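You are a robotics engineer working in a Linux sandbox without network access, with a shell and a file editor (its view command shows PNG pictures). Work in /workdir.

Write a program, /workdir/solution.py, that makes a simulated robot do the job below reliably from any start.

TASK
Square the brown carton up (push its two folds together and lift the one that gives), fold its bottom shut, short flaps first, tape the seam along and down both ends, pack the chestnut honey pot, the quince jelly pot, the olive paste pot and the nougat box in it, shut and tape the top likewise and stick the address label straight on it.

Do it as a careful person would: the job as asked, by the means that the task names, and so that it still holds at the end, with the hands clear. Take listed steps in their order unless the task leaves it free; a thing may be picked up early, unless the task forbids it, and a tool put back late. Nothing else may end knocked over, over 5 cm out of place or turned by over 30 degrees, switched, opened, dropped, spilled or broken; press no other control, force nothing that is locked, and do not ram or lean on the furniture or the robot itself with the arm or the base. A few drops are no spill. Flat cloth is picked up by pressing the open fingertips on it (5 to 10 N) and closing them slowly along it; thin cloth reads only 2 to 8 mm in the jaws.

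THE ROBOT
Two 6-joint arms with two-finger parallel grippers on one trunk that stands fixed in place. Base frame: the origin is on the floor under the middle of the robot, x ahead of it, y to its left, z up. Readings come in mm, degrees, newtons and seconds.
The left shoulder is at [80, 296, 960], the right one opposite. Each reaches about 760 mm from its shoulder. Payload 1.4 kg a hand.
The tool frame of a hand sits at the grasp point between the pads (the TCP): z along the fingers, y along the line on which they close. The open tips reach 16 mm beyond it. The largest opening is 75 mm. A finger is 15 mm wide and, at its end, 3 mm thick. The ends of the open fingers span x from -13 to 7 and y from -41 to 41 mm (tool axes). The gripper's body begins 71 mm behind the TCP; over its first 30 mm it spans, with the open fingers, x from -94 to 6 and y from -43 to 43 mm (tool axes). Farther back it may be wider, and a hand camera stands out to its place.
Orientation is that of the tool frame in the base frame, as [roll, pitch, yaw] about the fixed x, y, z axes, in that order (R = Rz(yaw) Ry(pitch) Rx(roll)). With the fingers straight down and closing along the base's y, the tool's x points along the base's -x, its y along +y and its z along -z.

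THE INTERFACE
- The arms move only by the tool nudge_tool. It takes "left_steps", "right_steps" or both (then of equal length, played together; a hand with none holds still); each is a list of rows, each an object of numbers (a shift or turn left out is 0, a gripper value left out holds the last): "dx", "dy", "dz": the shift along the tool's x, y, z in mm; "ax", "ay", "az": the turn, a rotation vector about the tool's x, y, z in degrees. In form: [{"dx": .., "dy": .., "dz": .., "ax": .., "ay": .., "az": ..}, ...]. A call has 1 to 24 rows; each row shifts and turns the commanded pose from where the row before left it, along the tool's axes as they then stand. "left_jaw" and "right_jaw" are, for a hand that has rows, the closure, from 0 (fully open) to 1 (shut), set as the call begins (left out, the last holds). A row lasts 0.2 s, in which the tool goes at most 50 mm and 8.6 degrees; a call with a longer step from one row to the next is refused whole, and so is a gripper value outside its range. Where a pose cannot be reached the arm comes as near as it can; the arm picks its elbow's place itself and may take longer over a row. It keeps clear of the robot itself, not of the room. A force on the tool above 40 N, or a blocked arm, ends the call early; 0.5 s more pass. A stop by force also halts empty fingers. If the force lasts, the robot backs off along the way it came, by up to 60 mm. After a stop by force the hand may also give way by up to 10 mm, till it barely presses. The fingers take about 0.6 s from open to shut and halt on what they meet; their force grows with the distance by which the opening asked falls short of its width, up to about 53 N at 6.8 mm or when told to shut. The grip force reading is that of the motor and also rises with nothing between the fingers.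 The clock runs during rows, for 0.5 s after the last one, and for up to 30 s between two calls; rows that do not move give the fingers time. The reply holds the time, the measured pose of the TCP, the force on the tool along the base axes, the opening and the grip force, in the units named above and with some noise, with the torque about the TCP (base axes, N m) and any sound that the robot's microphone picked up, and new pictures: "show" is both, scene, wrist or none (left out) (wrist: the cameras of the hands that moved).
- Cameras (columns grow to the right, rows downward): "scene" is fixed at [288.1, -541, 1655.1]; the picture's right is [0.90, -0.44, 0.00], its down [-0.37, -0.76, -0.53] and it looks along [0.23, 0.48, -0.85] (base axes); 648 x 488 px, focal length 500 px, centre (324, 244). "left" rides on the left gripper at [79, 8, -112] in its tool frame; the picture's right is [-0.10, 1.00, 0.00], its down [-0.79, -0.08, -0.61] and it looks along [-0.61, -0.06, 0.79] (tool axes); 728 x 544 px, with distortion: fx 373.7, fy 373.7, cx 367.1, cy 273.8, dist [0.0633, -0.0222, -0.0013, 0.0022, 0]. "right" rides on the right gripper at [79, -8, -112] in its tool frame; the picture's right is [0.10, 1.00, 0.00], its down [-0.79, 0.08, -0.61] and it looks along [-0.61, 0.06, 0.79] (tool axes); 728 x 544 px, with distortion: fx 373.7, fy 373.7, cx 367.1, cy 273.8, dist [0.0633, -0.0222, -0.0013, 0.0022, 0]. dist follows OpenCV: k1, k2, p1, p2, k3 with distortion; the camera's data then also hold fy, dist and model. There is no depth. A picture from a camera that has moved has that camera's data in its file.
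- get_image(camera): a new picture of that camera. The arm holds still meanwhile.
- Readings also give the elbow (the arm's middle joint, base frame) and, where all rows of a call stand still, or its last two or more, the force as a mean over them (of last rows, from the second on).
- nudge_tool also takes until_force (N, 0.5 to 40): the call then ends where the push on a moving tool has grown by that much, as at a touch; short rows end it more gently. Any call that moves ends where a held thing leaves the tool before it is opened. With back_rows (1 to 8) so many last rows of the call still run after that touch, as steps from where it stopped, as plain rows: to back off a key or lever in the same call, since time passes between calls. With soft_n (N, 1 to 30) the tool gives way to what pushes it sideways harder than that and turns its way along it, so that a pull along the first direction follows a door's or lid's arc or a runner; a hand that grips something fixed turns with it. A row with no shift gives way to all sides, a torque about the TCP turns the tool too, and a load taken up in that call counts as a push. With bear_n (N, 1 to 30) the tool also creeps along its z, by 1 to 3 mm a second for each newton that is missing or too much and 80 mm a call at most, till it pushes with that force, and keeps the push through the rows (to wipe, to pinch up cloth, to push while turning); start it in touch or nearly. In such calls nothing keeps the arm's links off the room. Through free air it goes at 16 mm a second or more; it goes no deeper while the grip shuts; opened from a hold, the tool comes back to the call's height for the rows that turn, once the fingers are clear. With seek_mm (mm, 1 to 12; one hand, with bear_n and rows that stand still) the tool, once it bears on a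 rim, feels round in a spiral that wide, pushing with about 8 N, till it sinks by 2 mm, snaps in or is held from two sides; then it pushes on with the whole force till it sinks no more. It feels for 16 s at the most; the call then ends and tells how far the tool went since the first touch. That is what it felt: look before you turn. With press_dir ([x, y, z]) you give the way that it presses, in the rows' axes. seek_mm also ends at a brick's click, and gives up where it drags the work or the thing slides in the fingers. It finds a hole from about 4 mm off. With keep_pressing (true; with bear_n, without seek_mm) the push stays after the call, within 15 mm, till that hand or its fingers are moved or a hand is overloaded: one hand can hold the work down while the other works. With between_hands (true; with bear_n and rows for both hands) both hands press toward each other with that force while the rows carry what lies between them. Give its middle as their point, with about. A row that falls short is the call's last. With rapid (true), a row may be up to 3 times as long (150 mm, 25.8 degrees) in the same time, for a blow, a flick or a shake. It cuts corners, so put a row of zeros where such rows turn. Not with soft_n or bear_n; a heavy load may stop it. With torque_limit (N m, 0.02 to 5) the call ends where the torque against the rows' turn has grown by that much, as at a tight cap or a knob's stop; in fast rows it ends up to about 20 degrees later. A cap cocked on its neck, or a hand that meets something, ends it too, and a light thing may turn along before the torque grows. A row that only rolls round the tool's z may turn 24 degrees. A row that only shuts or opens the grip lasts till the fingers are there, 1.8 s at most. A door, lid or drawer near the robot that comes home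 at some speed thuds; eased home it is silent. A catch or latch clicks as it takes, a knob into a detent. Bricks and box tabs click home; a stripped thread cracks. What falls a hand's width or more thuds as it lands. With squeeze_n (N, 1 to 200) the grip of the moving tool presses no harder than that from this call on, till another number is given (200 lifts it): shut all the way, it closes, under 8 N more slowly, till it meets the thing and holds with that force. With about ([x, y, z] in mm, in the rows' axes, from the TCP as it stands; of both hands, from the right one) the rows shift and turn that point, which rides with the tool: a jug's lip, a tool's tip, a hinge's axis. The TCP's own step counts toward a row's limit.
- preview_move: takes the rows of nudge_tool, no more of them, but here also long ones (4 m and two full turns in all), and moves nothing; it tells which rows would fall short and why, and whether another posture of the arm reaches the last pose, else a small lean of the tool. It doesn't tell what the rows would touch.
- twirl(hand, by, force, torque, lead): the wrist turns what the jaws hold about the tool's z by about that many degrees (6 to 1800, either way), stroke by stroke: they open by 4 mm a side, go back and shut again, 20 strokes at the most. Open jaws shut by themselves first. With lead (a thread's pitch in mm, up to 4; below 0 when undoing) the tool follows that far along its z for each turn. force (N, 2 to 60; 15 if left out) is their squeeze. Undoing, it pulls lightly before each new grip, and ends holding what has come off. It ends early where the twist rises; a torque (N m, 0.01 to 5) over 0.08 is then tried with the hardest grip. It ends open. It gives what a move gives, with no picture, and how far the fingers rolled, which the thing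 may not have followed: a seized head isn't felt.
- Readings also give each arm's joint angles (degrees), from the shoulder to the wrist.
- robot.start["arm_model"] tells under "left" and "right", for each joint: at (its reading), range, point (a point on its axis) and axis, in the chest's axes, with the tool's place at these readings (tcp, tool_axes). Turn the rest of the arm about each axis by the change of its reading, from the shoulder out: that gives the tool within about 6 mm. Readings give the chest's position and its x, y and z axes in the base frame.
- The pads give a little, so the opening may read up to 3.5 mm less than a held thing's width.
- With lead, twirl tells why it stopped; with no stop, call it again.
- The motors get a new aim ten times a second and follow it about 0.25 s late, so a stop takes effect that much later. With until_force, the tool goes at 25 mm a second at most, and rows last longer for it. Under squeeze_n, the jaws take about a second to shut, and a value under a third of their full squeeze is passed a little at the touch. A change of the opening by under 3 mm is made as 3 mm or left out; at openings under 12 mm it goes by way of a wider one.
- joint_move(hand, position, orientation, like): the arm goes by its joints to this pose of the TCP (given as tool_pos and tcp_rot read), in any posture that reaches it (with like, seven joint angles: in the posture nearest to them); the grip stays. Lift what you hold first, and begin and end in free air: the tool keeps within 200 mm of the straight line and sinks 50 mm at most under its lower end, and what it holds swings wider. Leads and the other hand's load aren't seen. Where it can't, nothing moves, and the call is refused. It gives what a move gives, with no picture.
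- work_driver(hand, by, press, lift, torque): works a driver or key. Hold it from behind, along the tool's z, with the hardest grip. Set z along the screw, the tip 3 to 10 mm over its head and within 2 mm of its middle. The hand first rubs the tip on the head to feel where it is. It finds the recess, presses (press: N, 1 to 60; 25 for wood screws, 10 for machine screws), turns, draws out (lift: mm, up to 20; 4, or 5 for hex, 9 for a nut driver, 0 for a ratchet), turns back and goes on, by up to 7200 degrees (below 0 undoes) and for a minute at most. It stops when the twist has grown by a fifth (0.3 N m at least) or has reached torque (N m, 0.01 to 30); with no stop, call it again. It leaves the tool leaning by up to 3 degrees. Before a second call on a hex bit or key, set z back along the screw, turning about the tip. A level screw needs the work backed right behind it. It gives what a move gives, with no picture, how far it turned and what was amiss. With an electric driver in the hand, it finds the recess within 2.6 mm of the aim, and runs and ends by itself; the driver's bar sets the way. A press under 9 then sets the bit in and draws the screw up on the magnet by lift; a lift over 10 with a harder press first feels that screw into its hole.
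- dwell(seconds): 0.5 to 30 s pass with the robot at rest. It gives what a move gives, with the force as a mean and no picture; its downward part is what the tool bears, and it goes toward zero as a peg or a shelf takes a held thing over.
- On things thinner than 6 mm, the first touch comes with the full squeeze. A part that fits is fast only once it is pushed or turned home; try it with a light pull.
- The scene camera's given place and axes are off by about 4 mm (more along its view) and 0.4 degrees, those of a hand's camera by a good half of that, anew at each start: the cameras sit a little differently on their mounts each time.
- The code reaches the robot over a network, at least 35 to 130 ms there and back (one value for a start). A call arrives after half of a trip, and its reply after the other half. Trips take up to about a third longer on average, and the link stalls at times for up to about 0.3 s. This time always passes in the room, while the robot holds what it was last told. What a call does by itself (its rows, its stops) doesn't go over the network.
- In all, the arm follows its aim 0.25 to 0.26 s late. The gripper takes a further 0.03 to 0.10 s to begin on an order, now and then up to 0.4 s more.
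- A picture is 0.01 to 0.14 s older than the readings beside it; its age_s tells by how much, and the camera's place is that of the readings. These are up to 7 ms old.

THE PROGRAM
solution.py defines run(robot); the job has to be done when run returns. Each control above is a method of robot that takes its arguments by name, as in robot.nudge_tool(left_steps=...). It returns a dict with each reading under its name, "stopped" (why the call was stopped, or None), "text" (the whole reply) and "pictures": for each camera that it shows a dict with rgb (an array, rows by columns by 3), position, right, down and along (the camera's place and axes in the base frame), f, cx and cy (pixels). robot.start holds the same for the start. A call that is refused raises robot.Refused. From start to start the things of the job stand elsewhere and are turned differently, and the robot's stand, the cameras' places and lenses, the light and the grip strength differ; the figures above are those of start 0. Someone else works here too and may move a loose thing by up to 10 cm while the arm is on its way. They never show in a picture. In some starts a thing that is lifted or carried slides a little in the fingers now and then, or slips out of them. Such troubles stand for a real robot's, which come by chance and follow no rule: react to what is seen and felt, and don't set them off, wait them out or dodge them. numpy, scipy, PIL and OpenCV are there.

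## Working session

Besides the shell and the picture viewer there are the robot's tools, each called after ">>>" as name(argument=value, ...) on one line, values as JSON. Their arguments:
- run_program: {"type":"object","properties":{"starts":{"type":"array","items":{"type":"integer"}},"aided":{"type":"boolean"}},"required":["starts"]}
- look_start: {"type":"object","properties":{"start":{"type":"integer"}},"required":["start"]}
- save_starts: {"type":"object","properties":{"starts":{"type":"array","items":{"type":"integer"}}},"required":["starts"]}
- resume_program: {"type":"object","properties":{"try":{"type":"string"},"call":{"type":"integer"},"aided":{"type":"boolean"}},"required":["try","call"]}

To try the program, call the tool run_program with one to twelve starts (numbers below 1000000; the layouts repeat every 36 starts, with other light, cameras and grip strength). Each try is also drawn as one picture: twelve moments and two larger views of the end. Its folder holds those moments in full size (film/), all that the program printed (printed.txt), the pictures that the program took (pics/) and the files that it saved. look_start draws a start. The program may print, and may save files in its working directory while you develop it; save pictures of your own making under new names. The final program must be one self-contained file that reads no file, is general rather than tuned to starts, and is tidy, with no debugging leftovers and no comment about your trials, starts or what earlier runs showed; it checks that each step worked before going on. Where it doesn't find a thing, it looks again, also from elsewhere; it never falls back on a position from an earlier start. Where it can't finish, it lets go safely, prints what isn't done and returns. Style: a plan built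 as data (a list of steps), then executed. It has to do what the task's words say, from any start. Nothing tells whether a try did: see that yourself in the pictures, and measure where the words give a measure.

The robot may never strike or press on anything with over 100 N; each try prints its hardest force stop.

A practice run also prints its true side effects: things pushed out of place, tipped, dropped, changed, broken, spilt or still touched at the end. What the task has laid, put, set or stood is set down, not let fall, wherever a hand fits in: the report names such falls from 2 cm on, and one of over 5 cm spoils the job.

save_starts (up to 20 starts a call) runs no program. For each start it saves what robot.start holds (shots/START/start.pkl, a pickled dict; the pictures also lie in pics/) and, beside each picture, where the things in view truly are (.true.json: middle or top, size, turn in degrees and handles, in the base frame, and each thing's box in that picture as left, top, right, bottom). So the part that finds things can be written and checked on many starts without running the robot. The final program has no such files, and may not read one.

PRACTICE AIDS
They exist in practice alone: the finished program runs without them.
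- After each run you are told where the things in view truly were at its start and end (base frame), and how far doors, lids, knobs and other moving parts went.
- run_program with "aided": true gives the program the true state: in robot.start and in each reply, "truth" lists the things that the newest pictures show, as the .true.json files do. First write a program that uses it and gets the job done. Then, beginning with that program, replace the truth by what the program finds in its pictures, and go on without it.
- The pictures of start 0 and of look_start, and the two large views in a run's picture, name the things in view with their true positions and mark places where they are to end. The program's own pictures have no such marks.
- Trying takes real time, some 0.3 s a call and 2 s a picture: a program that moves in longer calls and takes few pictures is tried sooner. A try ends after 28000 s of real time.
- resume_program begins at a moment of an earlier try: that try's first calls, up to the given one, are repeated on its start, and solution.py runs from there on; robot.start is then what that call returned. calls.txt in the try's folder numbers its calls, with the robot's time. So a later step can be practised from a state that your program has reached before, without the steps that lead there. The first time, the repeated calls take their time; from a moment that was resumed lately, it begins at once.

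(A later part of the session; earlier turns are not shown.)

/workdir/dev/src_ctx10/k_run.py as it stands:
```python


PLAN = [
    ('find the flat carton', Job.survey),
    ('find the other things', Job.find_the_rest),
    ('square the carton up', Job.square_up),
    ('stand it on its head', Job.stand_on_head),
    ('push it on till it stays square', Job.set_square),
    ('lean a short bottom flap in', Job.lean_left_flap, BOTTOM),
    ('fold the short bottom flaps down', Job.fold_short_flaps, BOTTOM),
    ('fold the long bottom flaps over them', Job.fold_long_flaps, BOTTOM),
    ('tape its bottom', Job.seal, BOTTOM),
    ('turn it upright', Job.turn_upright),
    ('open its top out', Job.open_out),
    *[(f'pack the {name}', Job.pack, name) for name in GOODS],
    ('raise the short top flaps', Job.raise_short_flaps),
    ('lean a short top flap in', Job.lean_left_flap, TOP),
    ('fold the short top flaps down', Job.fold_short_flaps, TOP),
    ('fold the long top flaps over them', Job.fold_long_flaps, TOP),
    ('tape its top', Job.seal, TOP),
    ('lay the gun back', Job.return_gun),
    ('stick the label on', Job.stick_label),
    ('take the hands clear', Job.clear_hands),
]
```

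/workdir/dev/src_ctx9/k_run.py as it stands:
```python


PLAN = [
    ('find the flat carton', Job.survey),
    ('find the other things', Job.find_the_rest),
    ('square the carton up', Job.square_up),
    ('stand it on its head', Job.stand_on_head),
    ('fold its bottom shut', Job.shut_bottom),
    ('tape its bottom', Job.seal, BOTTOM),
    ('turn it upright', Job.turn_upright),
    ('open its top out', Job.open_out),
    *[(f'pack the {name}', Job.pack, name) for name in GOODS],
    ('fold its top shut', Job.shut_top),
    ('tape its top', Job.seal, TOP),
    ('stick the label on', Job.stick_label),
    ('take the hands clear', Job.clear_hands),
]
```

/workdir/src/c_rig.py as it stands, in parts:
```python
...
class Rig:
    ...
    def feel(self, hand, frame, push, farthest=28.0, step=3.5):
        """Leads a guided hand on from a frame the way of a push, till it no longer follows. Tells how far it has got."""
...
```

View /workdir/runs/090_start107/film.png

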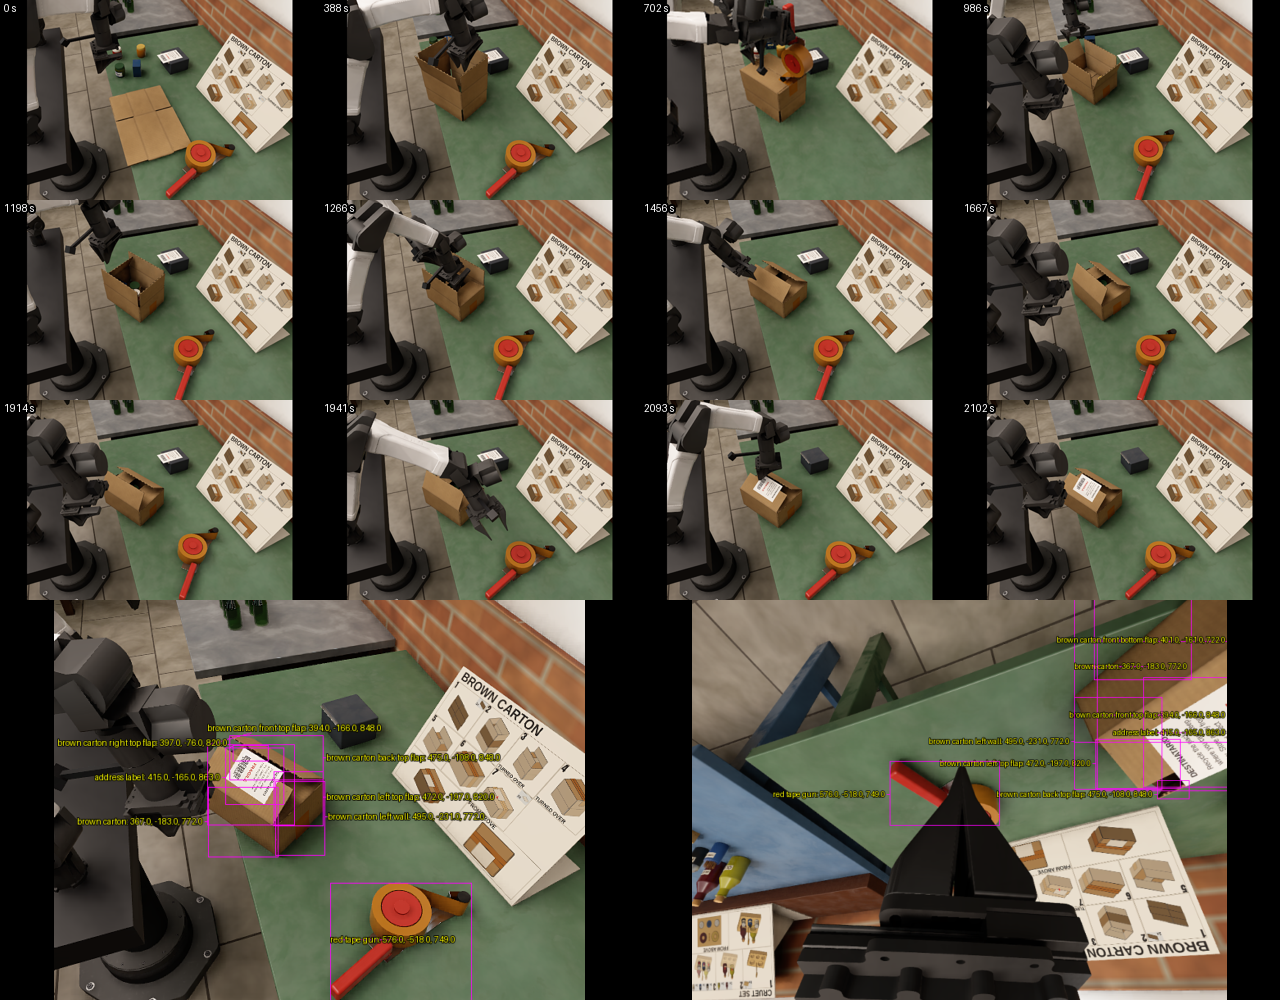

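```bash
cd /workdir; cat > dev/strokes.py <<'E'
import re,glob,sys
for f in sorted(sum([glob.glob(f'/workdir/runs/{a}*/log.txt') for a in sys.argv[1:]],[])):
    rows=[]; feel=[]
    for l in open(f):
        if l.startswith('>> '): st=l.split()[1]
        if l.startswith('  row'):
            p=l[5:].split('|')
            if p[0].split()[0]=='-55': rows=[]; feel=[]
            rows.append((p[0].strip(),p[1].split(),p[2].split()[1:],p[4].strip()))
        if l.startswith('   feel'): feel.append(re.findall(r'[-\d.]+',l)[-2])
        if l.startswith('rips'):
            first=next((r[0] for r in rows if not r[3].startswith('0')),'-')
            print(f.split('/')[3][:12].replace('start',''),st,l.strip(),'first:',first,'feel',feel,'Fx',' '.join(r[2][0] for r in rows[:8]),'z',' '.join(r[1][2] for r in rows[1:4]),'Fz',' '.join(r[2][2] for r in rows[9:16]))
E
python dev/strokes.py 088 090; grep -h "tape seen" runs/090*/log.txt | awk '{printf "%s%s ",substr($3,1,1),$4}'
```

```text
088_46 9 rips 18 0 1 first: -20 -46 -40 feel ['10.6', '9.5'] Fx 2 5 -5 0 -5 -5 -4 -2 z -53 -50 -47 Fz -4 -3 0 7 5 5 5
088_46 21 rips 19 0 3 first: -20 -46 -40 feel ['10.3', '10.6'] Fx -2 2 -4 -1 -6 -4 -4 -2 z -51 -49 -45 Fz -4 -4 1 5 5 3 3
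088_49 9 rips 16 0 1 first: -20 -33 -40 feel ['9.9', '9.5'] Fx -4 4 -5 -2 -4 -5 -5 -2 z -52 -49 -46 Fz -3 -4 2 7 4 4 4
088_53 9 rips 16 1 2 first: -20 -46 -40 feel ['9.', '8.8'] Fx 3 4 -5 -2 -4 -4 -4 -1 z -53 -50 -46 Fz -3 -2 4 4 6 4 3
088_53 9 rips 17 0 1 first: -20 -46 -40 feel ['-2.7', '19.'] Fx -4 4 -5 2 -6 -5 -5 -2 z -52 -50 -45 Fz -3 -2 -1 6 4 4 3
088_53 21 rips 18 0 1 first: -20 -46 -40 feel ['9.7', '9.3'] Fx 4 4 -5 -3 -5 -4 -4 -2 z -54 -49 -45 Fz -5 -5 -1 4 3 3 1
088_56 9 rips 17 0 1 first: -20 -46 -40 feel ['-1.7', '14.2'] Fx -3 5 -5 -1 -5 -5 -5 -1 z -52 -47 -43 Fz -4 -3 1 5 5 4 4
088_56 21 rips 19 0 2 first: -20 -46 -40 feel ['8.7', '8.9'] Fx -3 1 -5 -1 -8 -5 -5 -5 z -50 -51 -45 Fz -5 -3 -1 3 2 2 3
088_60 9 rips 17 0 1 first: -20 -46 -40 feel ['10.1', '11.3'] Fx 3 3 -5 1 -4 -4 -4 0 z -55 -50 -47 Fz -3 -2 -1 6 3 4 3
090_102 9 rips 16 0 1 first: -20 -46 -40 feel ['7.2', '13.7'] Fx -2 6 -7 2 -5 -4 -5 -1 z -53 -51 -48 Fz -6 -2 1 5 5 4 5
090_102 21 rips 17 0 1 first: -20 -46 -40 feel ['7.', '10.8'] Fx 4 4 -5 0 -4 -4 -4 -2 z -53 -50 -48 Fz -4 -4 -1 5 3 2 4
090_107 9 rips 14 0 1 first: -20 -33 -40 feel ['10.3', '13.3'] Fx 0 5 -5 1 -4 -4 -5 -4 z -51 -48 -45 Fz -3 -2 0 6 5 4 3
090_107 21 rips 3 0 1 first: 246 -9 70 feel ['10.9', '11.5'] Fx 0 4 -5 1 -7 -5 -3 0 z -51 -49 -45 Fz -4 -4 -1 4 2 2 2
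090_107 21 rips 0 0 0 first: - feel ['-0.6', '16.4'] Fx 3 4 -4 0 -7 -4 -6 -5 z -53 -49 -44 Fz -5 -5 -1 4 1 2 2
090_73 9 rips 16 0 1 first: -20 -46 -40 feel ['7.7', '6.9'] Fx -1 -1 -5 0 -4 -3 -4 -2 z -50 -50 -44 Fz -4 -2 0 7 5 6 4
090_73 21 rips 19 0 2 first: -20 -46 -40 feel ['6.3', '10.6'] Fx 2 4 -4 0 -4 -4 -4 -5 z -53 -50 -44 Fz -4 -4 -2 6 3 4 2
090_75 9 rips 15 0 1 first: -20 -46 -40 feel ['8.4', '10.'] Fx 2 4 -4 -1 -4 -4 -4 0 z -54 -48 -47 Fz -4 -3 3 5 6 6 4
090_75 21 rips 20 0 4 first: -20 -46 -40 feel ['10.1', '11.7'] Fx 0 5 -4 -1 -5 -4 -4 -1 z -52 -50 -46 Fz -5 -6 -3 4 3 1 1
090_78 9 rips 15 0 1 first: -20 -46 -40 feel ['8.8', '9.8'] Fx -1 2 -5 0 -6 -5 -4 -2 z -52 -51 -46 Fz -2 -3 1 7 6 3 3
090_78 21 rips 17 0 2 first: -20 -46 -40 feel ['8.5', '7.5'] Fx 2 4 -3 -4 -7 -4 -5 -4 z -53 -51 -46 Fz -5 -4 2 5 4 0 2
090_85 9 rips 16 0 1 first: -20 -33 -40 feel ['12.4', '7.5'] Fx -2 4 -4 1 -4 -4 -6 -2 z -52 -48 -47 Fz -4 -2 0 5 6 4 4
090_85 21 rips 17 0 1 first: -20 -33 -40 feel ['9.2', '8.3'] Fx -2 4 -4 0 -5 -5 -5 -2 z -52 -49 -46 Fz -5 -5 -2 0 4 2 2
090_96 9 rips 14 1 2 first: -20 -46 -40 feel ['9.3', '8.2'] Fx 0 5 -5 1 -3 -5 -5 -6 z -53 -51 -46 Fz -3 -2 0 6 5 4 4
090_96 9 rips 17 0 1 first: -20 -46 -40 feel ['-3.8', '16.3'] Fx 2 5 -5 1 -5 -4 -5 -1 z -52 -50 -42 Fz -2 -2 2 6 4 4 4
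l0.92 r0.92 l0.92 r0.92 l0.92 r0.92 l0.92 r0.5 r0.44 r0.44 l0.92 r0.53 r0.49 r0.6 l0.92 r0.92 l0.92 r0.92 l0.92 r0.92 l0.92 r0.92 l0.92 r0.92 l0.92 r0.92 l0.92 r0.92 l0.92 r0.92 l0.92 r0.92 
```

```bash
cd /workdir; ls; wc -l src/*.py; ls runs 2>/dev/null | tail -12; cat dev/build.py dev/stub.sh dev/auto.sh dev/lg.sh
```

```text
dev
pics
runs
shots
solution.py
src
start0
v
   318 src/a_geom.py
   232 src/b_vision.py
   418 src/c_rig.py
   178 src/d_carton.py
   158 src/d_things.py
   282 src/e_job.py
   252 src/f_square.py
   264 src/g_flaps.py
   131 src/h_goods.py
   178 src/i_tape.py
    79 src/j_label.py
    38 src/k_run.py
  2528 total
088_start56
088_start60
088_start66
089_start56
090_start102
090_start107
090_start73
090_start75
090_start78
090_start85
090_start91
090_start96
import glob
def build(out='/workdir/dev/main.py'):
    open(out,'w').write(''.join(open(f).read() for f in sorted(glob.glob('/workdir/src/[a-z]_*.py'))))
if __name__=='__main__': build()
#!/bin/bash
cat > /workdir/solution.py <<F
import os; os.environ['OPENBLAS_NUM_THREADS']='1'
import sys; sys.path.insert(0,'/workdir/dev')
from runner import *
def run(robot): go(robot$1)
F
#!/bin/bash
cat > /workdir/solution.py <<F
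import os; os.environ['OPENBLAS_NUM_THREADS']='1'
import sys; sys.path.insert(0,'/workdir/dev')
from runner import *
def run(robot): auto(robot,$1)
F
#!/bin/bash
# lg.sh run step [lines]
awk -v s=">> $2 " 'index($0,s)==1{p=1;print;next} /^>> /{p=0} p' /workdir/runs/$1/log.txt | grep -v "^   off\|clear per\|  best room" | sed 's/  */ /g; s/\[ /[/g' | cut -c1-${W:-170} | head -${3:-30}
```

```bash
cd /workdir; cat src/i_tape.py src/k_run.py
```

```text
    # ---- the tape

    def find_gun(self):
        rig, views = self.rig, [self.rig.picture('scene')]
        for y in (-520, -400, -640, -250):
            gun = spot_gun(views) if self.gun is None else self.gun
            target = vec(450, y, TABLE) if gun is None else place(gun, (-140, 45, 0))
            views += filter(None, [rig.look(RIGHT, target, vec(0.3, (y + 520) / 400, -1), 330)])
            self.gun = spot_gun(views)
            if self.gun is not None and len(views) > 1:
                rig.things['gun'], self.views = gun_boxes(self.gun), views
                return
        raise Trouble('the tape gun is not to be seen')

    def turn_gun(self, goal):
        """Takes the gun by its handle and slides it over the table till it lies at the goal."""
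        rig, random, count = self.rig, self.rig.random, 2000
        lean, along = random.uniform(-35, 35, count), random.uniform(-270, -195, count)
        grips = gun_grasp(lean, random.choice([0, 180], count), along)
        ways = np.array([self.gun, self.gun, *between(self.gun, goal, 30, 12), goal]) @ grips[:, None]
        ways[:, [0, -1]] = ways[:, [0, -1]] @ pose(-55 * Z)
        way = ways[rig.choose(RIGHT, ways, 0.5 * np.abs(lean) + 0.3 * np.abs(along + 215), ['gun'], 55, [])]
        if not 17 < self.grasp(RIGHT, way[0], way[1], 55, 30) < 26:
            raise Trouble('the gun\'s handle is not in the fingers')
        rig.move({RIGHT: way[2:-1]}, twist=4)
        rig.settle({RIGHT: way[-2]})
        self.gun, rig.things['gun'] = goal, gun_boxes(goal)
        self.let_go(RIGHT, 55)

    def return_gun(self):
        """Lays the gun as it lay before it was used."""
        for _ in range(3):
            self.find_gun()
            off = change_between(self.gun @ GUN_MIDDLE, self.gun_home @ GUN_MIDDLE)
            if norm(off[:3]) < 20 and norm(off[3:]) < 10:
                return
            self.turn_gun(self.gun_home)
        raise Trouble('the gun is not back in its place')

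    def take_gun(self):
        """Takes the gun with the hand's camera toward the roller; turns it first if the wrist can't get round."""
        rig = self.rig
        for _ in range(3):
            self.find_gun()
            self.gun_home = self.gun if self.gun_home is None else self.gun_home
            if rig[RIGHT].reach(self.gun @ GUN_HOLD)[1] > 8:
                break
            moves, far = table_moves(place(self.gun, (-215, 32, 0)), 120, 30, range(0, 91, 5))
            goals = moves @ self.gun
            outlines = GUN_OUTLINE @ np.swapaxes(goals[:, :3, :3], 1, 2) + goals[:, None, :3, 3]
            gap = np.min([apart(outlines, corners) for corners in self.screens('gun')], 0)
            cost = (0.3 * far + 10 * np.maximum(16 - rig[RIGHT].reach(goals @ GUN_HOLD)[1], 0) + np.maximum(70 - gap, 0)
                    + np.maximum(self.front + 10 - outlines[..., 0].min(1), 0))
            print('turn', change_between(self.gun @ GUN_MIDDLE, goals[cost.argmin()] @ GUN_MIDDLE), gap[cost.argmin()].round())
            self.turn_gun(goals[cost.argmin()])
        if not 17 < self.grasp(RIGHT, self.gun @ GUN_HOLD @ pose(-50 * Z), self.gun @ GUN_HOLD, 55, 200) < 26:
            raise Trouble('the gun\'s handle is not in the fingers')
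        rig[RIGHT].carry('gun', gun_balls(GUN_IN_HAND))
        rig.shift(RIGHT, 60 * Z, step=10)

    def hold_shut(self, shut):
        """The left hand's open fingers press both long flaps down, near the seam's left end."""
        rig, seam, count = self.rig, seam_of(shut), 600
        slant, flip = rig.random.uniform(10, 55, (count, 1, 1)), rig.random.choice([-1, 1], (count, 1, 1))
        rotation = axes(-Z * cos(slant) - seam[:3, 0] * sin(slant), y=seam[:3, 1] * flip)
        ways = touching(place(seam, [(199, 0, height) for height in (85, 40, 0)]), Z, rotation)
        way = self.pick(LEFT, [self.carton, shut, shut], (ways, np.abs(slant.ravel() - 35)), 60)
        rig.travel(LEFT, way[0], jaws={LEFT: 75}, margin=15)
        rig.guide(LEFT, TIP)
        rig.glide({LEFT: way[0]})
        rig.glide({LEFT: way[1]}, step=7)
        rig.glide({LEFT: way[2]}, {LEFT: -6 * Z}, jaws={LEFT: 44}, squeeze_n=30)
        rig.glide({LEFT: way[2]}, {LEFT: -12 * Z})
        self.keep(shut)

    def holding(self, row, by=0.0):
        """The right hand's frame for a row of the stroke, shifted along the seam."""
        seam = seam_of(self.carton)
        return gun_at(place(seam, (row[0] + by, 0, row[1])), seam[:3, 0], float(row[2])) @ GUN_HOLD

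    def roll(self, rows, by=0.0):
        along = seam_of(self.carton)[:3, 0]
        for row in rows:
            missed = self.rig.glide({RIGHT: self.holding(row, by)}, {RIGHT: row[3] * along - row[4] * Z})[RIGHT]
            HOOK(self, row, missed)
            if abs(missed[:3] @ along) > 28:
                raise Trouble('the gun is held up')

    def roll_up_to_wall(self, rows):
        """Goes through rows and on till the roller bears on the end wall. Tells how far along the seam it went on."""
        self.roll(rows[:-1])
        return rows[-1][3] * self.rig.feel(RIGHT, self.holding(rows[-1]), rows[-1][3] * seam_of(self.carton)[:3, 0])

    def beside_seam(self, end, need):
        """How the left fingertips come to hold the carton down where the gun can pass them; and the shut carton."""
        rig, count, shut = self.rig, 5000, self.carton.folded(end, dict.fromkeys(range(4), 90))
        rotation, lean = self.leaning(count, 0.6, vec(0.1, -0.4, -1))
        spots = place(seam_of(shut), rig.random.uniform((150, -70, 0), (200, -45, 0), (count, 3)))
        ways = np.stack([touching(spots + height * Z, Z, rotation) for height in (34, 0, 0, 0)], 1)
        passing = np.array([*map(self.holding, STROKE['round the edge'][:2] + STROKE['cut'][::3])])
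        with rig.keeping_free([box for frame in passing for box in gun_boxes(frame @ GUN_IN_HAND)]):
            return ways[rig.choose(LEFT, ways, 0.2 * lean, ['carton'], 0, shut.boxes(), 25, need,
                                   other=rig.joints(RIGHT, passing))], shut

    def tape(self, holding_way):
        """Rolls the tape up the right end, along the seam and down the left end, and cuts it there.

        Tells whether it has stayed in one piece till then.
        """
        rig = self.rig
        rig.travel(RIGHT, self.holding(STROKE['to the end'][0]), step=25, twist=6)
        rig.guide(RIGHT, GUN_IN_HAND[:3, 3])
        rig.heard.clear()
        wall = self.roll_up_to_wall(STROKE['to the end'])
        self.roll(STROKE['up'] + STROKE['onto the top'], wall)
        self.roll(STROKE['along'])
        self.lift_off(LEFT)
        rig.park(LEFT)
        self.roll(STROKE['on'])
        rig.travel(LEFT, holding_way[0], jaws={LEFT: 0}, margin=15)
        self.press(LEFT, holding_way[:2], 12)
        wall = self.roll_up_to_wall(STROKE['round the edge'])
        self.roll(STROKE['down'], wall)
        torn = rig.heard.count('snap')
        for row in STROKE['cut']:
            self.roll([row], wall)
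            if rig.heard.count('snap') > torn:
                break
        self.roll([(258, -42, row[2] - 3, 0, 0), (275, -37, 35, 0, 0)], wall)
        self.lift_off(LEFT)
        rig.park(LEFT)
        rig.shift(RIGHT, 90 * Z)
        print('rips', rig.heard.count('rip'), torn, rig.heard.count('snap'))
        return not torn

    def put_gun(self):
        rig, frame = self.rig, self.gun @ GUN_HOLD
        rig.travel(RIGHT, shifted(frame, 50 * Z), step=25, twist=6)
        rig.guide(RIGHT, GUN_IN_HAND[:3, 3])
        for height in (25, 8, -2):
            rig.glide({RIGHT: shifted(frame, height * Z)})
        rig[RIGHT].carry()
        rig.move({RIGHT: frame}, jaws={RIGHT: 55}, hold=3)
        rig.back_off(RIGHT, 70)

    def seal(self, end):
        if end not in self.taped:
            try:
                holding_way, shut = self.beside_seam(end, 10)
            except NoRoom:
                self.bring_to(self.bench - (10, 15), 0)
                holding_way, shut = self.beside_seam(end, 2)
            self.take_gun()
            self.hold_shut(shut)
            if self.tape(holding_way):
                self.taped.add(end)
            self.put_gun()
            self.find_carton([RIGHT], shear=0.3, flaps=2)
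        if end not in self.taped or not all(map(self.tape_shows, HANDS)):
            self.taped.discard(end)
            raise Trouble('the tape does not run along the seam and down both ends')

    def tape_shows(self, hand):
        """Whether the tape is seen to run down the end wall on a hand's side."""
        rig, frame = self.rig, seam_of(self.carton)
        if hand == LEFT:
            frame = frame @ pose((LENGTH + 2 * CARD) * X, spin(2, 180))
        leg, moves = [(0, y, z) for z in (-10, -20) for y in (-8, 8)], frame @ pose(np.outer(range(-10, 11, 5), Y))
        for sight in (vec(1, 0, -1), vec(1, .5, -.7), vec(1, -.5, -.7)):
            view = rig.look(hand, frame[:3, 3], frame[:3, :3] @ sight, 260)
            shows = view is not None and match([view], [('tape', leg, 1)], moves).max() > 0.55
            HOOK(self, 'taped', [view], frame)
            print('tape seen', hand, view and match([view], [('tape', leg, 1)], moves).max().round(2))
            if shows:
                break
        rig.park(hand)
        return shows


PLAN = [
    ('find the flat carton', Job.survey),
    ('find the other things', Job.find_the_rest),
    ('lay the carton out', Job.lay_out),
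    ('square the carton up', Job.square_up),
    ('stand it on its head', Job.stand_on_head),
    ('push it on till it stays square', Job.set_square),
    ('lean a short bottom flap in', Job.lean_left_flap, BOTTOM),
    ('fold the short bottom flaps down', Job.fold_short_flaps, BOTTOM),
    ('fold the long bottom flaps over them', Job.fold_long_flaps, BOTTOM),
    ('tape its bottom', Job.seal, BOTTOM),
    ('turn it upright', Job.turn_upright),
    ('open its top out', Job.open_out),
    *[(f'pack the {name}', Job.pack, name) for name in GOODS],
    ('see that all goods are in', Job.check_goods),
    ('raise the short top flaps', Job.raise_short_flaps),
    ('lean a short top flap in', Job.lean_left_flap, TOP),
    ('fold the short top flaps down', Job.fold_short_flaps, TOP),
    ('fold the long top flaps over them', Job.fold_long_flaps, TOP),
    ('tape its top', Job.seal, TOP),
    ('lay the gun back', Job.return_gun),
    ('stick the label on', Job.stick_label),
    ('see that the label is on', Job.check_label),
    ('take the hands clear', Job.clear_hands),
]


def run(robot):
    job = Job(robot)
    for index, (_, step, *arguments) in enumerate(PLAN):
        try:
            job.attempt(step, *arguments)
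        except Trouble as trouble:
            print(f'Stopped: {trouble}. Not done:', '; '.join(name for name, *_ in PLAN[index:]))
            return
    print('The carton is packed, taped and labelled.')
```

```bash
cd /workdir; cat src/e_job.py dev/runner.py dev/ed.py
```

```text
# ---------------------------------------------------------------- the job

def HOOK(*a): pass


SEAM = spin(2, 122.0) @ X
FAR = np.cross(SEAM, Z)

# The gun's roller along the seam and above it, the gun's lean, and its push ahead and down in N.
STROKE = {
    'to the end': [(-55, -45, -15, 0, 0), (-32, -47, -40, 0, 0), (-26, -47, -40, 0, 0), (-20, -47, -40, 1, 0)],
    'up': [*[(-20, up, -40, 4, 0) for up in (-46, -33, -21, -9)], (-20, -4, -40, 1, 0), (-22, 14, -35, 0, 0)],
    'onto the top': [(-10, 16, -24, 0, 0), (0, 15, -12, 0, 0), (6, 12, 0, 0, 2), (11, 12, 0, 0, 6)],
    'along': [(along, 12, 0, 0, 6) for along in (32, 45, 60, 75, 90, 105)],
    'on': [(105 + 2 * lean - lean // 60 * 5, 12, lean, 0, 6) for lean in range(10, 61, 10)],
    'round the edge': [(224, 12, 62, 0, 2), (246, 14, 70, 0, 0), (248, -2, 70, 0, 0), (246, -9, 70, -1, 0)],
    'down': [(246, up, 70, -4, 0) for up in (-9, -21, -33, -45)],
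    'cut': [(246, -45, lean, -3, 0) for lean in (60, 52, 44, 36, 28, 22)]}

BENCH, PACKING = vec(420, -120), vec(380, -55)
ATTEMPTS = 4
RAISED, HOOKING = -24.0, 30.0
FIXED = ('feeder', 'label', 'leaflet', 'gun')


def squared(carton):
    """How the flat carton will lie once it has been pushed open and has sprung back."""
    return carton.changed(opened=58).folded(BOTTOM, {BACK: RAISED})


def seam_of(carton):
    """The frame at the right end of the seam on top: x along the seam, z up."""
    along = carton.outward(carton.wall_toward(SEAM))
    return pose(carton.frame[:3, 3], axes(Z, along)) @ pose((-LENGTH / 2 - CARD, 0, HINGE[FRONT] + CARD / 2))


def first_possible(action, choices):
    for choice in choices[:-1]:
        try:
            return action(choice)
        except NoRoom:
            pass
    return action(choices[-1])


class Job:
    def __init__(self, robot):
        self.rig = Rig(robot)
        self.carton = self.gun = self.gun_home = self.label = None
        self.loose, self.taped, self.passing, self.troubled = list(GOODS), set(), [], False

    def attempt(self, step, *arguments):
        """Does a step; where it goes wrong, lets go, sees how the carton has been left and begins anew."""
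        self.rig.leeway = 0.0
        for count in range(1, ATTEMPTS + 1):
            self.troubled = count > 1
            try:
                if self.troubled and self.carton and max(state.opened for state in [self.carton, *self.passing]) > FLAT:
                    self.find_carton(HANDS, 4, 8, others=map(self.carton.let_go_at, self.passing[::-2]))
                    self.clear_hands()
                self.passing = []
                return step(self, *arguments)
            except (Trouble, self.rig.robot.Refused) as trouble:
                print('RETRY', trouble)
                self.rig.leeway += 3.5 * isinstance(trouble, NoRoom)
                self.stand_back()
                if count == ATTEMPTS:
                    raise Trouble(str(trouble)) from trouble

    def stand_back(self):
        """Sets down what the hands carry, lets go and takes them out of the way."""
        for hand in (RIGHT, LEFT, RIGHT):
            for action in (self.put_back, self.release, self.rig.park):
                with suppress(Trouble, self.rig.robot.Refused):
                    action(hand)

    def put_back(self, hand):
        rig, arm = self.rig, self.rig[hand]
        if arm.carried == 'gun' and arm.width > 1.2:
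            self.put_gun()
        elif arm.carried and arm.width > 1.2:
            rig.travel(hand, shifted(arm.taken_at, 70 * Z), step=25, twist=6)
            rig.move({hand: arm.taken_at}, step=6)
        arm.carry()

    def release(self, hand):
        arm = self.rig[hand]
        if not arm.carried and (arm.taken_at is not None or self.rig.clearance(hand, arm.q) < 5):
            self.let_go(hand, min(arm.width + 12, 75), 45)

    # ---- finding things

    def keep(self, carton):
        self.carton = carton
        self.rig.things['carton'] = carton.boxes()

    def survey(self):
        """Finds the flat carton and, from pictures of it, how far the joints are off their readings."""
        rig = self.rig
        rig.things['unknown'] = [block((170, 1000), (-800, 600), (TABLE, TABLE + 85)),
                                 block((640, 1000), (-600, 200), (TABLE, 1050))]
        for hand in HANDS:
            rig.synchronise(hand)
        views = [rig.picture(hand) for hand in HANDS]
        for hand in HANDS:
            rig.park(hand)
        views.append(rig.picture('scene'))
        spot = spot_flat_carton(views)
        for y in (-150, -350, 50):
            if spot is None:
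                views += filter(None, [rig.look(RIGHT if y < 0 else LEFT, vec(430, y, TABLE), X * 0.3 - Z, 420)])
                spot = spot_flat_carton(views)
        if spot is None:
            raise Trouble('the flat carton is not to be seen')
        middle = Carton(spot).frame[:3, 3]
        for hand in HANDS:
            views += rig.tour(hand, middle, 8)
            rig.park(hand)
        spread = np.r_[ARM_SPREAD, ARM_SPREAD, SCENE_SPREAD]
        for _ in range(2):
            fit = Fit(flat_shape, spot, (30, 30, 6), views, 48, sway=rig.camera_pose, extra_spread=spread)
            for view in views:
                view.frame = rig.camera_pose(view, fit.extra)
            spot = right_way_round(fit.values, views)
            if norm(spot - fit.values) < 1:
                break
        if fit.quality < 0.5:
            raise Trouble('what was taken for the flat carton does not have its shape')
        for hand, errors in zip(HANDS, fit.extra[:-6].reshape(2, -1)):
            rig[hand].calibrate(errors)
        rig.scene_error = fit.extra[-6:]
        self.keep(Carton(spot))
        self.views, self.fit = views[2:], fit

    def search(self, name, spot):
        """Looks over the table from more and more places till spot(views) finds a thing."""
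        for x, y in [(x, y) for x in (150, 350) for y in (250, 0, -250, -500)] + [(None, None)]:
            found = spot(self.views)
            if found is not None:
                return found
            if x is not None:
                self.views += filter(None, [self.rig.look(LEFT if y >= 0 else RIGHT, vec(self.front + x, y, TABLE),
                                                          vec(x / 500, 0, -1), 400)])
        raise Trouble(f'the {name} is not to be seen')

    def find_the_rest(self):
        """Finds the table's edges and what else stands on it."""
        rig, views = self.rig, self.views
        self.front = -table_edge(views, -X, np.arange(-450, -90, 4.0), np.arange(-700, 300, 15.0))
        middle = vec(self.front + 170, self.carton.spot[1] + 290, TABLE + 30)
        looks = {LEFT: [(vec(-30, 40, 0), -Z), (vec(40, -60, 0), vec(1, -.3, -1)), (vec(70, 40, 0), vec(.6, -.6, -1))],
                 RIGHT: [(vec(20, -60, 0), vec(.4, 1, -1)), (vec(280, -390, 50), vec(1, 0, -.6))]}
        self.views = views[:1]
        for hand in HANDS:
            self.views += filter(None, [rig.look(hand, middle + by, sight, 380) for by, sight in looks[hand]])
            if hand == LEFT:
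                rig.park(hand)
        self.side = table_edge(views + self.views, Y, np.arange(250, 650, 4.0), self.front + np.arange(20, 600, 15.0))
        rig.things['leaflet'] = self.search('leaflet', lambda seen: spot_leaflet(seen + views[1::3], self.front))
        self.keep_label(self.search('label', spot_label))
        for name in GOODS:
            rig.things[name] = [self.search(name, lambda seen: self.spot(name, seen, middle, 330))]
        del rig.things['unknown'][1]
        self.find_gun()
        del rig.things['unknown']
        self.bench, self.packing = self.stand_near(BENCH, (570, 440)), self.stand_near(PACKING, (470, 530))
        print('table', self.front, self.side, 'bench', self.bench, self.packing)

    def screens(self, *skip):
        return [box.corners() for name, boxes in self.rig.things.items() if name not in skip for box in boxes]

    def room_around(self, outlines, wanted):
        """A cost for outlines (..., n, 3) that leave less than the wanted room to things that are to stay."""
        return sum(np.maximum(room - apart(outlines, box.corners()), 0)
                   for name, room in zip(FIXED, wanted) for box in self.rig.things[name][:3])

    def stand_near(self, wish, reaches):
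        """The nearest place where the carton has room to be worked on."""
        moves, far = table_moves(np.r_[wish, 0], 120, 5)
        outline = place(pose(np.r_[wish, 0], axes(Z, SEAM)), CORNERS * (LENGTH / 2 + CARD, WIDTH / 2 + CARD, 0))
        outlines = outline + moves[:, None, :3, 3]
        overhang = np.maximum(self.front - 25 - outlines[..., 0].min(1), 0)
        stretch = sum(np.maximum(norm(wish + moves[:, :2, 3] - shoulder_axis(hand)[:2]) - reach, 0)
                      for hand, reach in zip(HANDS, reaches))
        tight = self.room_around(outlines, (25, 25, 80, 25)) + np.maximum(-20 - moves[:, 0, 3], 0)
        return wish + moves[np.argmin(far + stretch + 3 * (tight + overhang)), :2, 3]

    def measure(self, views, guess, shear, flaps):
        """Fits the carton to pictures; shear and flaps tell how far its angles may be off the guess."""
        def carton(values):
            return guess.changed(spot=values[:3], opened=values[3], flaps=values[4:].reshape(2, 4))

        def fitted(start):
            return Fit(lambda values: {'taped card': carton(values).parts()}, np.r_[start.spot, start.opened, start.flaps.ravel()],
                       np.r_[12, 12, 4, shear, spread.ravel()], views, 16, {'taped card': screens})
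        spread, screens = np.where(guess.flaps == 90, 0.01, flaps), self.screens('carton', 'leaflet')
        fit = fitted(guess)
        end = guess.upper_end
        swung = swing_flaps(carton(fit.values), end, np.flatnonzero(spread[end] > 2), fit)
        if np.abs(swung.flaps - carton(fit.values).flaps).max() > 5:
            fit = max(fit, fitted(swung), key=lambda one: one.quality)
        found = carton(fit.values)
        return fit.quality * (fit.matched > 30), found.changed(flaps=np.where(guess.flaps == 90, 90, found.flaps)), fit

    def find_carton(self, hands, shear=1.0, flaps=1.5, reach=110.0, others=()):
        """Looks at the carton, from more places if need be, and keeps it as it is found: as expected, or like others."""
        rig, views, carton = self.rig, [self.rig.picture('scene')], self.carton
        guesses = [carton.changed(opened=carton.opened + k * shear) for k in ((-1, 0, 1) if shear > 4 else (0,))] + [*others]
        for angle, distance, enough in ((0, 400, 0.8), (45, 440, 0.75), (-45, 480, 0.7), (0, 520, 0.58)):
            for hand in hands:
                sight = unit((carton.frame[:3, 3] - shoulder_axis(hand)) * (1, 1, 0)) @ spin(2, angle)
                views += filter(None, [rig.look(hand, carton.frame[:3, 3], 0.7 * sight - Z, distance, firm=0.5)])
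            found = []
            for guess in guesses:
                moves, far = table_moves(guess.frame[:3, 3], reach, 10, range(-20, 21, 5))
                score = match(views, [('taped card', guess.rim(), 1)], moves) - far / 4000
                found.append(self.measure(views, guess.moved(moves[score.argmax()]), shear, flaps))
            quality, best, self.fit = max(found, key=lambda one: one[0])
            self.views = views
            if quality > enough:
                self.passing = []
                return self.keep(best)
        raise Trouble('the carton is not to be seen as it should be')

    # ---- hands at work

    def pick(self, hand, states, offers, width=0.0, skip=(), other=None):
        """The best of the ways on offer, while the carton goes through its states."""
        work, self.passing = in_turn([state.boxes() for state in states]), states
        self.k = self.rig.choose(hand, *offers, ('carton', *skip), width, work, other=other)
        way = offers[0][self.k]
        print(hand, self.rig.chosen, way[1, :3, 3], way[1, :3, 2] * 100, way[-1, :3, 2] * 100)
        return way

    def follow(self, ways, widths, outcome, force=5.0):
        """Takes hands to the beginnings of their ways and along them together, pushing ahead with their fingertips."""
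        rig = self.rig
        for hand, way in ways.items():
            rig.travel(hand, way[0], jaws={hand: widths[hand]}, margin=15)
            rig.guide(hand, TIP)
        count = len(way)
        for k in [0, *range(count), count - 1]:
            ahead = {hand: unit(place(way[k], TIP) - place(way[k - 1], TIP)) * (k > 1) for hand, way in ways.items()}
            off = rig.glide({hand: way[k] for hand, way in ways.items()}, {hand: force * ahead[hand] for hand in ways}, 7, 4)
            print('   off', k, *[o[:3] for o in off.values()], *[rig[hand].force for hand in ways])
        self.keep(outcome)

    def grasp(self, hand, before, frame, width, squeeze):
        """Takes the open fingers to a frame from one before it, and shuts them."""
        rig = self.rig
        rig.travel(hand, before, jaws={hand: width}, margin=15)
        rig.guide(hand, 0 * Z)
        for share in (0.15, 0.3, 0.8, 1):
            off = rig.glide({hand: partway(before, frame, share)}, step=10)
        rig.grip(hand, 0, hold=6, squeeze_n=squeeze)
        print('   grasp', off[hand], rig[hand].width)
        rig[hand].taken_at = frame
        return rig[hand].width

    def let_go(self, hand, width=20.0, back=55.0):
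        self.rig.grip(hand, width, hold=4)
        self.rig.back_off(hand, back)

    def press(self, hand, frames, force):
        """Leads the fingertips through frames and presses them down at the last."""
        self.rig.guide(hand, TIP)
        for frame in frames:
            self.rig.glide({hand: frame})
        self.rig.glide({hand: frames[-1]}, {hand: -force * Z})

    def lift_off(self, hand, height=45.0):
        rig, frame = self.rig, self.rig[hand].led
        rig.glide({hand: frame})
        rig.glide({hand: shifted(frame, height * Z)}, step=9)

    def leaning(self, count, spread=0.8, about=-Z):
        """Rotations of a hand that points more or less down, and how far each leans."""
        random = self.rig.random
        pointing = unit(random.normal(0, 1, (count, 3)) * (1, 1, 0) * random.uniform(0, spread, (count, 1)) + about)
        return axes(pointing, random.normal(0, 1, (count, 3))), np.degrees(np.arccos(-pointing[:, 2]))
from dv import *
import contextlib
def brief(job,tag,cams=('scene',)):
    rb=job.rig.robot; T={} if cams else dict(rb.fresh)
    for c in cams: job.rig.picture(c); T.update(rb.fresh)
    o=f'   [{tag}] #{rb.n}'
    for n,t in sorted(T.items(),key=lambda k:(k[0].split()[-2:],k[0])):
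        c=[int(v) for v in t.get('centre',[])]
        if n=='brown carton': o+=f" C{c} y{t['yaw']:.0f} t{t['tilt']}"
        elif 'flap' in n or n.endswith('left wall'): o+=' '+''.join(w[0] for w in n.split()[2:]).replace('bf','B').replace('tf','T')+f"{t['now']:.0f}"
        elif c and 'carton' not in n:
            key=(c,round(t.get('yaw',0)),t.get('tilt',0)); was=SEEN.get(n); SEEN[n]=key
            if was is not None and (norm(np.subtract(c,was[0]))>3 or abs(key[2]-was[2])>3): o+=f" !{n[:12]}{c} y{key[1]} t{key[2]}"
    print(o.replace(', ',','))
SEEN={}; WATCH=[False]
def hook(job,tag,*a):
    if tag=='finger':
        h=a[0]; arm=job.rig[h]; F=flat_pose(*job.carton.spot); print('   ',h[0],'tip',place(inverse(F)@arm.tool,arm.point),'miss',a[1]@F[:3,:3],'F',arm.force@F[:3,:3])
    elif tag=='taped': pack_views(job,a[0],f'taped_{job.rig.robot.n}.pkl',frame=a[1])
    elif tag=='inhand':
        v=job.rig.picture(RIGHT); job.rig.picture('scene'); pack_views(job,[v],f'inhand_{job.rig.robot.n}.pkl',tool=job.rig[RIGHT].tool,G=job.gun_in_hand); brief(job,tag,())
    elif isinstance(tag,tuple):
        S=seam_of(job.carton); r=job.rig[RIGHT]; l=job.rig[LEFT]; I=lambda v:' '.join(str(int(round(x))) for x in v)
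        print('  row',I(tag[:3]),'|',I(place(inverse(S)@r.tool,r.point)),'| F',I(r.force@S[:3,:3]),'| L',I(l.force@S[:3,:3]),f"| {job.rig.heard.count('rip')}{'s'*job.rig.heard.count('snap')}")
    elif isinstance(tag,int):
        if WATCH[0]: brief(job,f'{tag} '+' '.join(str(o[:3].round()) for o in a[0].values()))
    elif isinstance(tag,str):
        if job.rig.robot.truth: brief(job,tag)
        if tag in('pinned','raised','held'):
            for h in HANDS: rep(job,h,'      ')
_fc=Job.find_carton
def fc(job,*a,**k):
    was,things=job.carton,dict(job.rig.things)
    try: return _fc(job,*a,**k)
    except Trouble: sheet(job,job.views,'lost.png'); raise
    finally: cs(job,f'   #{job.rig.robot.n} v{len(job.views)}'); pack_views(job,job.views,f'fc_{job.rig.robot.n}.pkl',was=was,things=things,a=a,k={x:y for x,y in k.items() if x!='others'},got=job.carton)
Job.find_carton=fc
def go(robot,resume=None,until=None,plan=None):
    main.HOOK=hook; t=time.time(); plan=plan or PLAN; msg='done'
    with open('log.txt','w',buffering=1) as f, contextlib.redirect_stdout(f):
        if resume: job=restore(robot,resume[0],str(resume[1])); first=resume[1]+1; job.views=[]
        else: job=begin(robot); first=0
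        for n,tr in job.rig.robot.truth.items():
            if 'centre' in tr: SEEN[n]=([int(v) for v in tr['centre']],round(tr.get('yaw',0)),tr.get('tilt',0))
        for k,(name,step,*a) in list(enumerate(plan))[first:until]:
            print(f'>> {k} {name} {time.time()-t:.0f}s')
            try: job.attempt(step,*a) if hasattr(job,'attempt') else step(job,*a)
            except Exception as e:
                msg=f'{k} {name}: {e!r} @'+'/'.join(f'{x.name}' for x in traceback.extract_tb(e.__traceback__)[1:]); print(msg)
                if not isinstance(e,Trouble): traceback.print_exc(file=f)
                brief(job,'fail',('scene',LEFT,RIGHT)); break
            if k and job.rig.robot.truth: brief(job,'end')
            save(job,str(k))
    print(msg,f'{time.time()-t:.0f}s cpu{time.process_time():.0f}')
    return job
def auto(robot,*cands):
    import re
    def when(c): return float(re.search(rf'== {c[1]} call \d+ t([\d.]+)',open(f'/workdir/runs/{c[0]}/log.txt').read())[1])
    c=min(cands,key=lambda c:abs(when(c)-robot.start['t'])); print(c,when(c),robot.start['t'])
    return go(robot,resume=c[:2],until=c[2])
def sub(f,a,b,n=1):
    f='/workdir/src/'+f if '/' not in f else f
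    s=open(f).read(); assert s.count(a)>=1,(f,a); open(f,'w').write(s.replace(a,b,n))
def cut(f,a,b,new):
    """replace from the start of a up to the start of b (None: end)"""
    f='/workdir/src/'+f if '/' not in f else f
    s=open(f).read(); i=s.index(a); j=len(s) if b is None else s.index(b,i+1); open(f,'w').write(s[:i]+new+s[j:])
```

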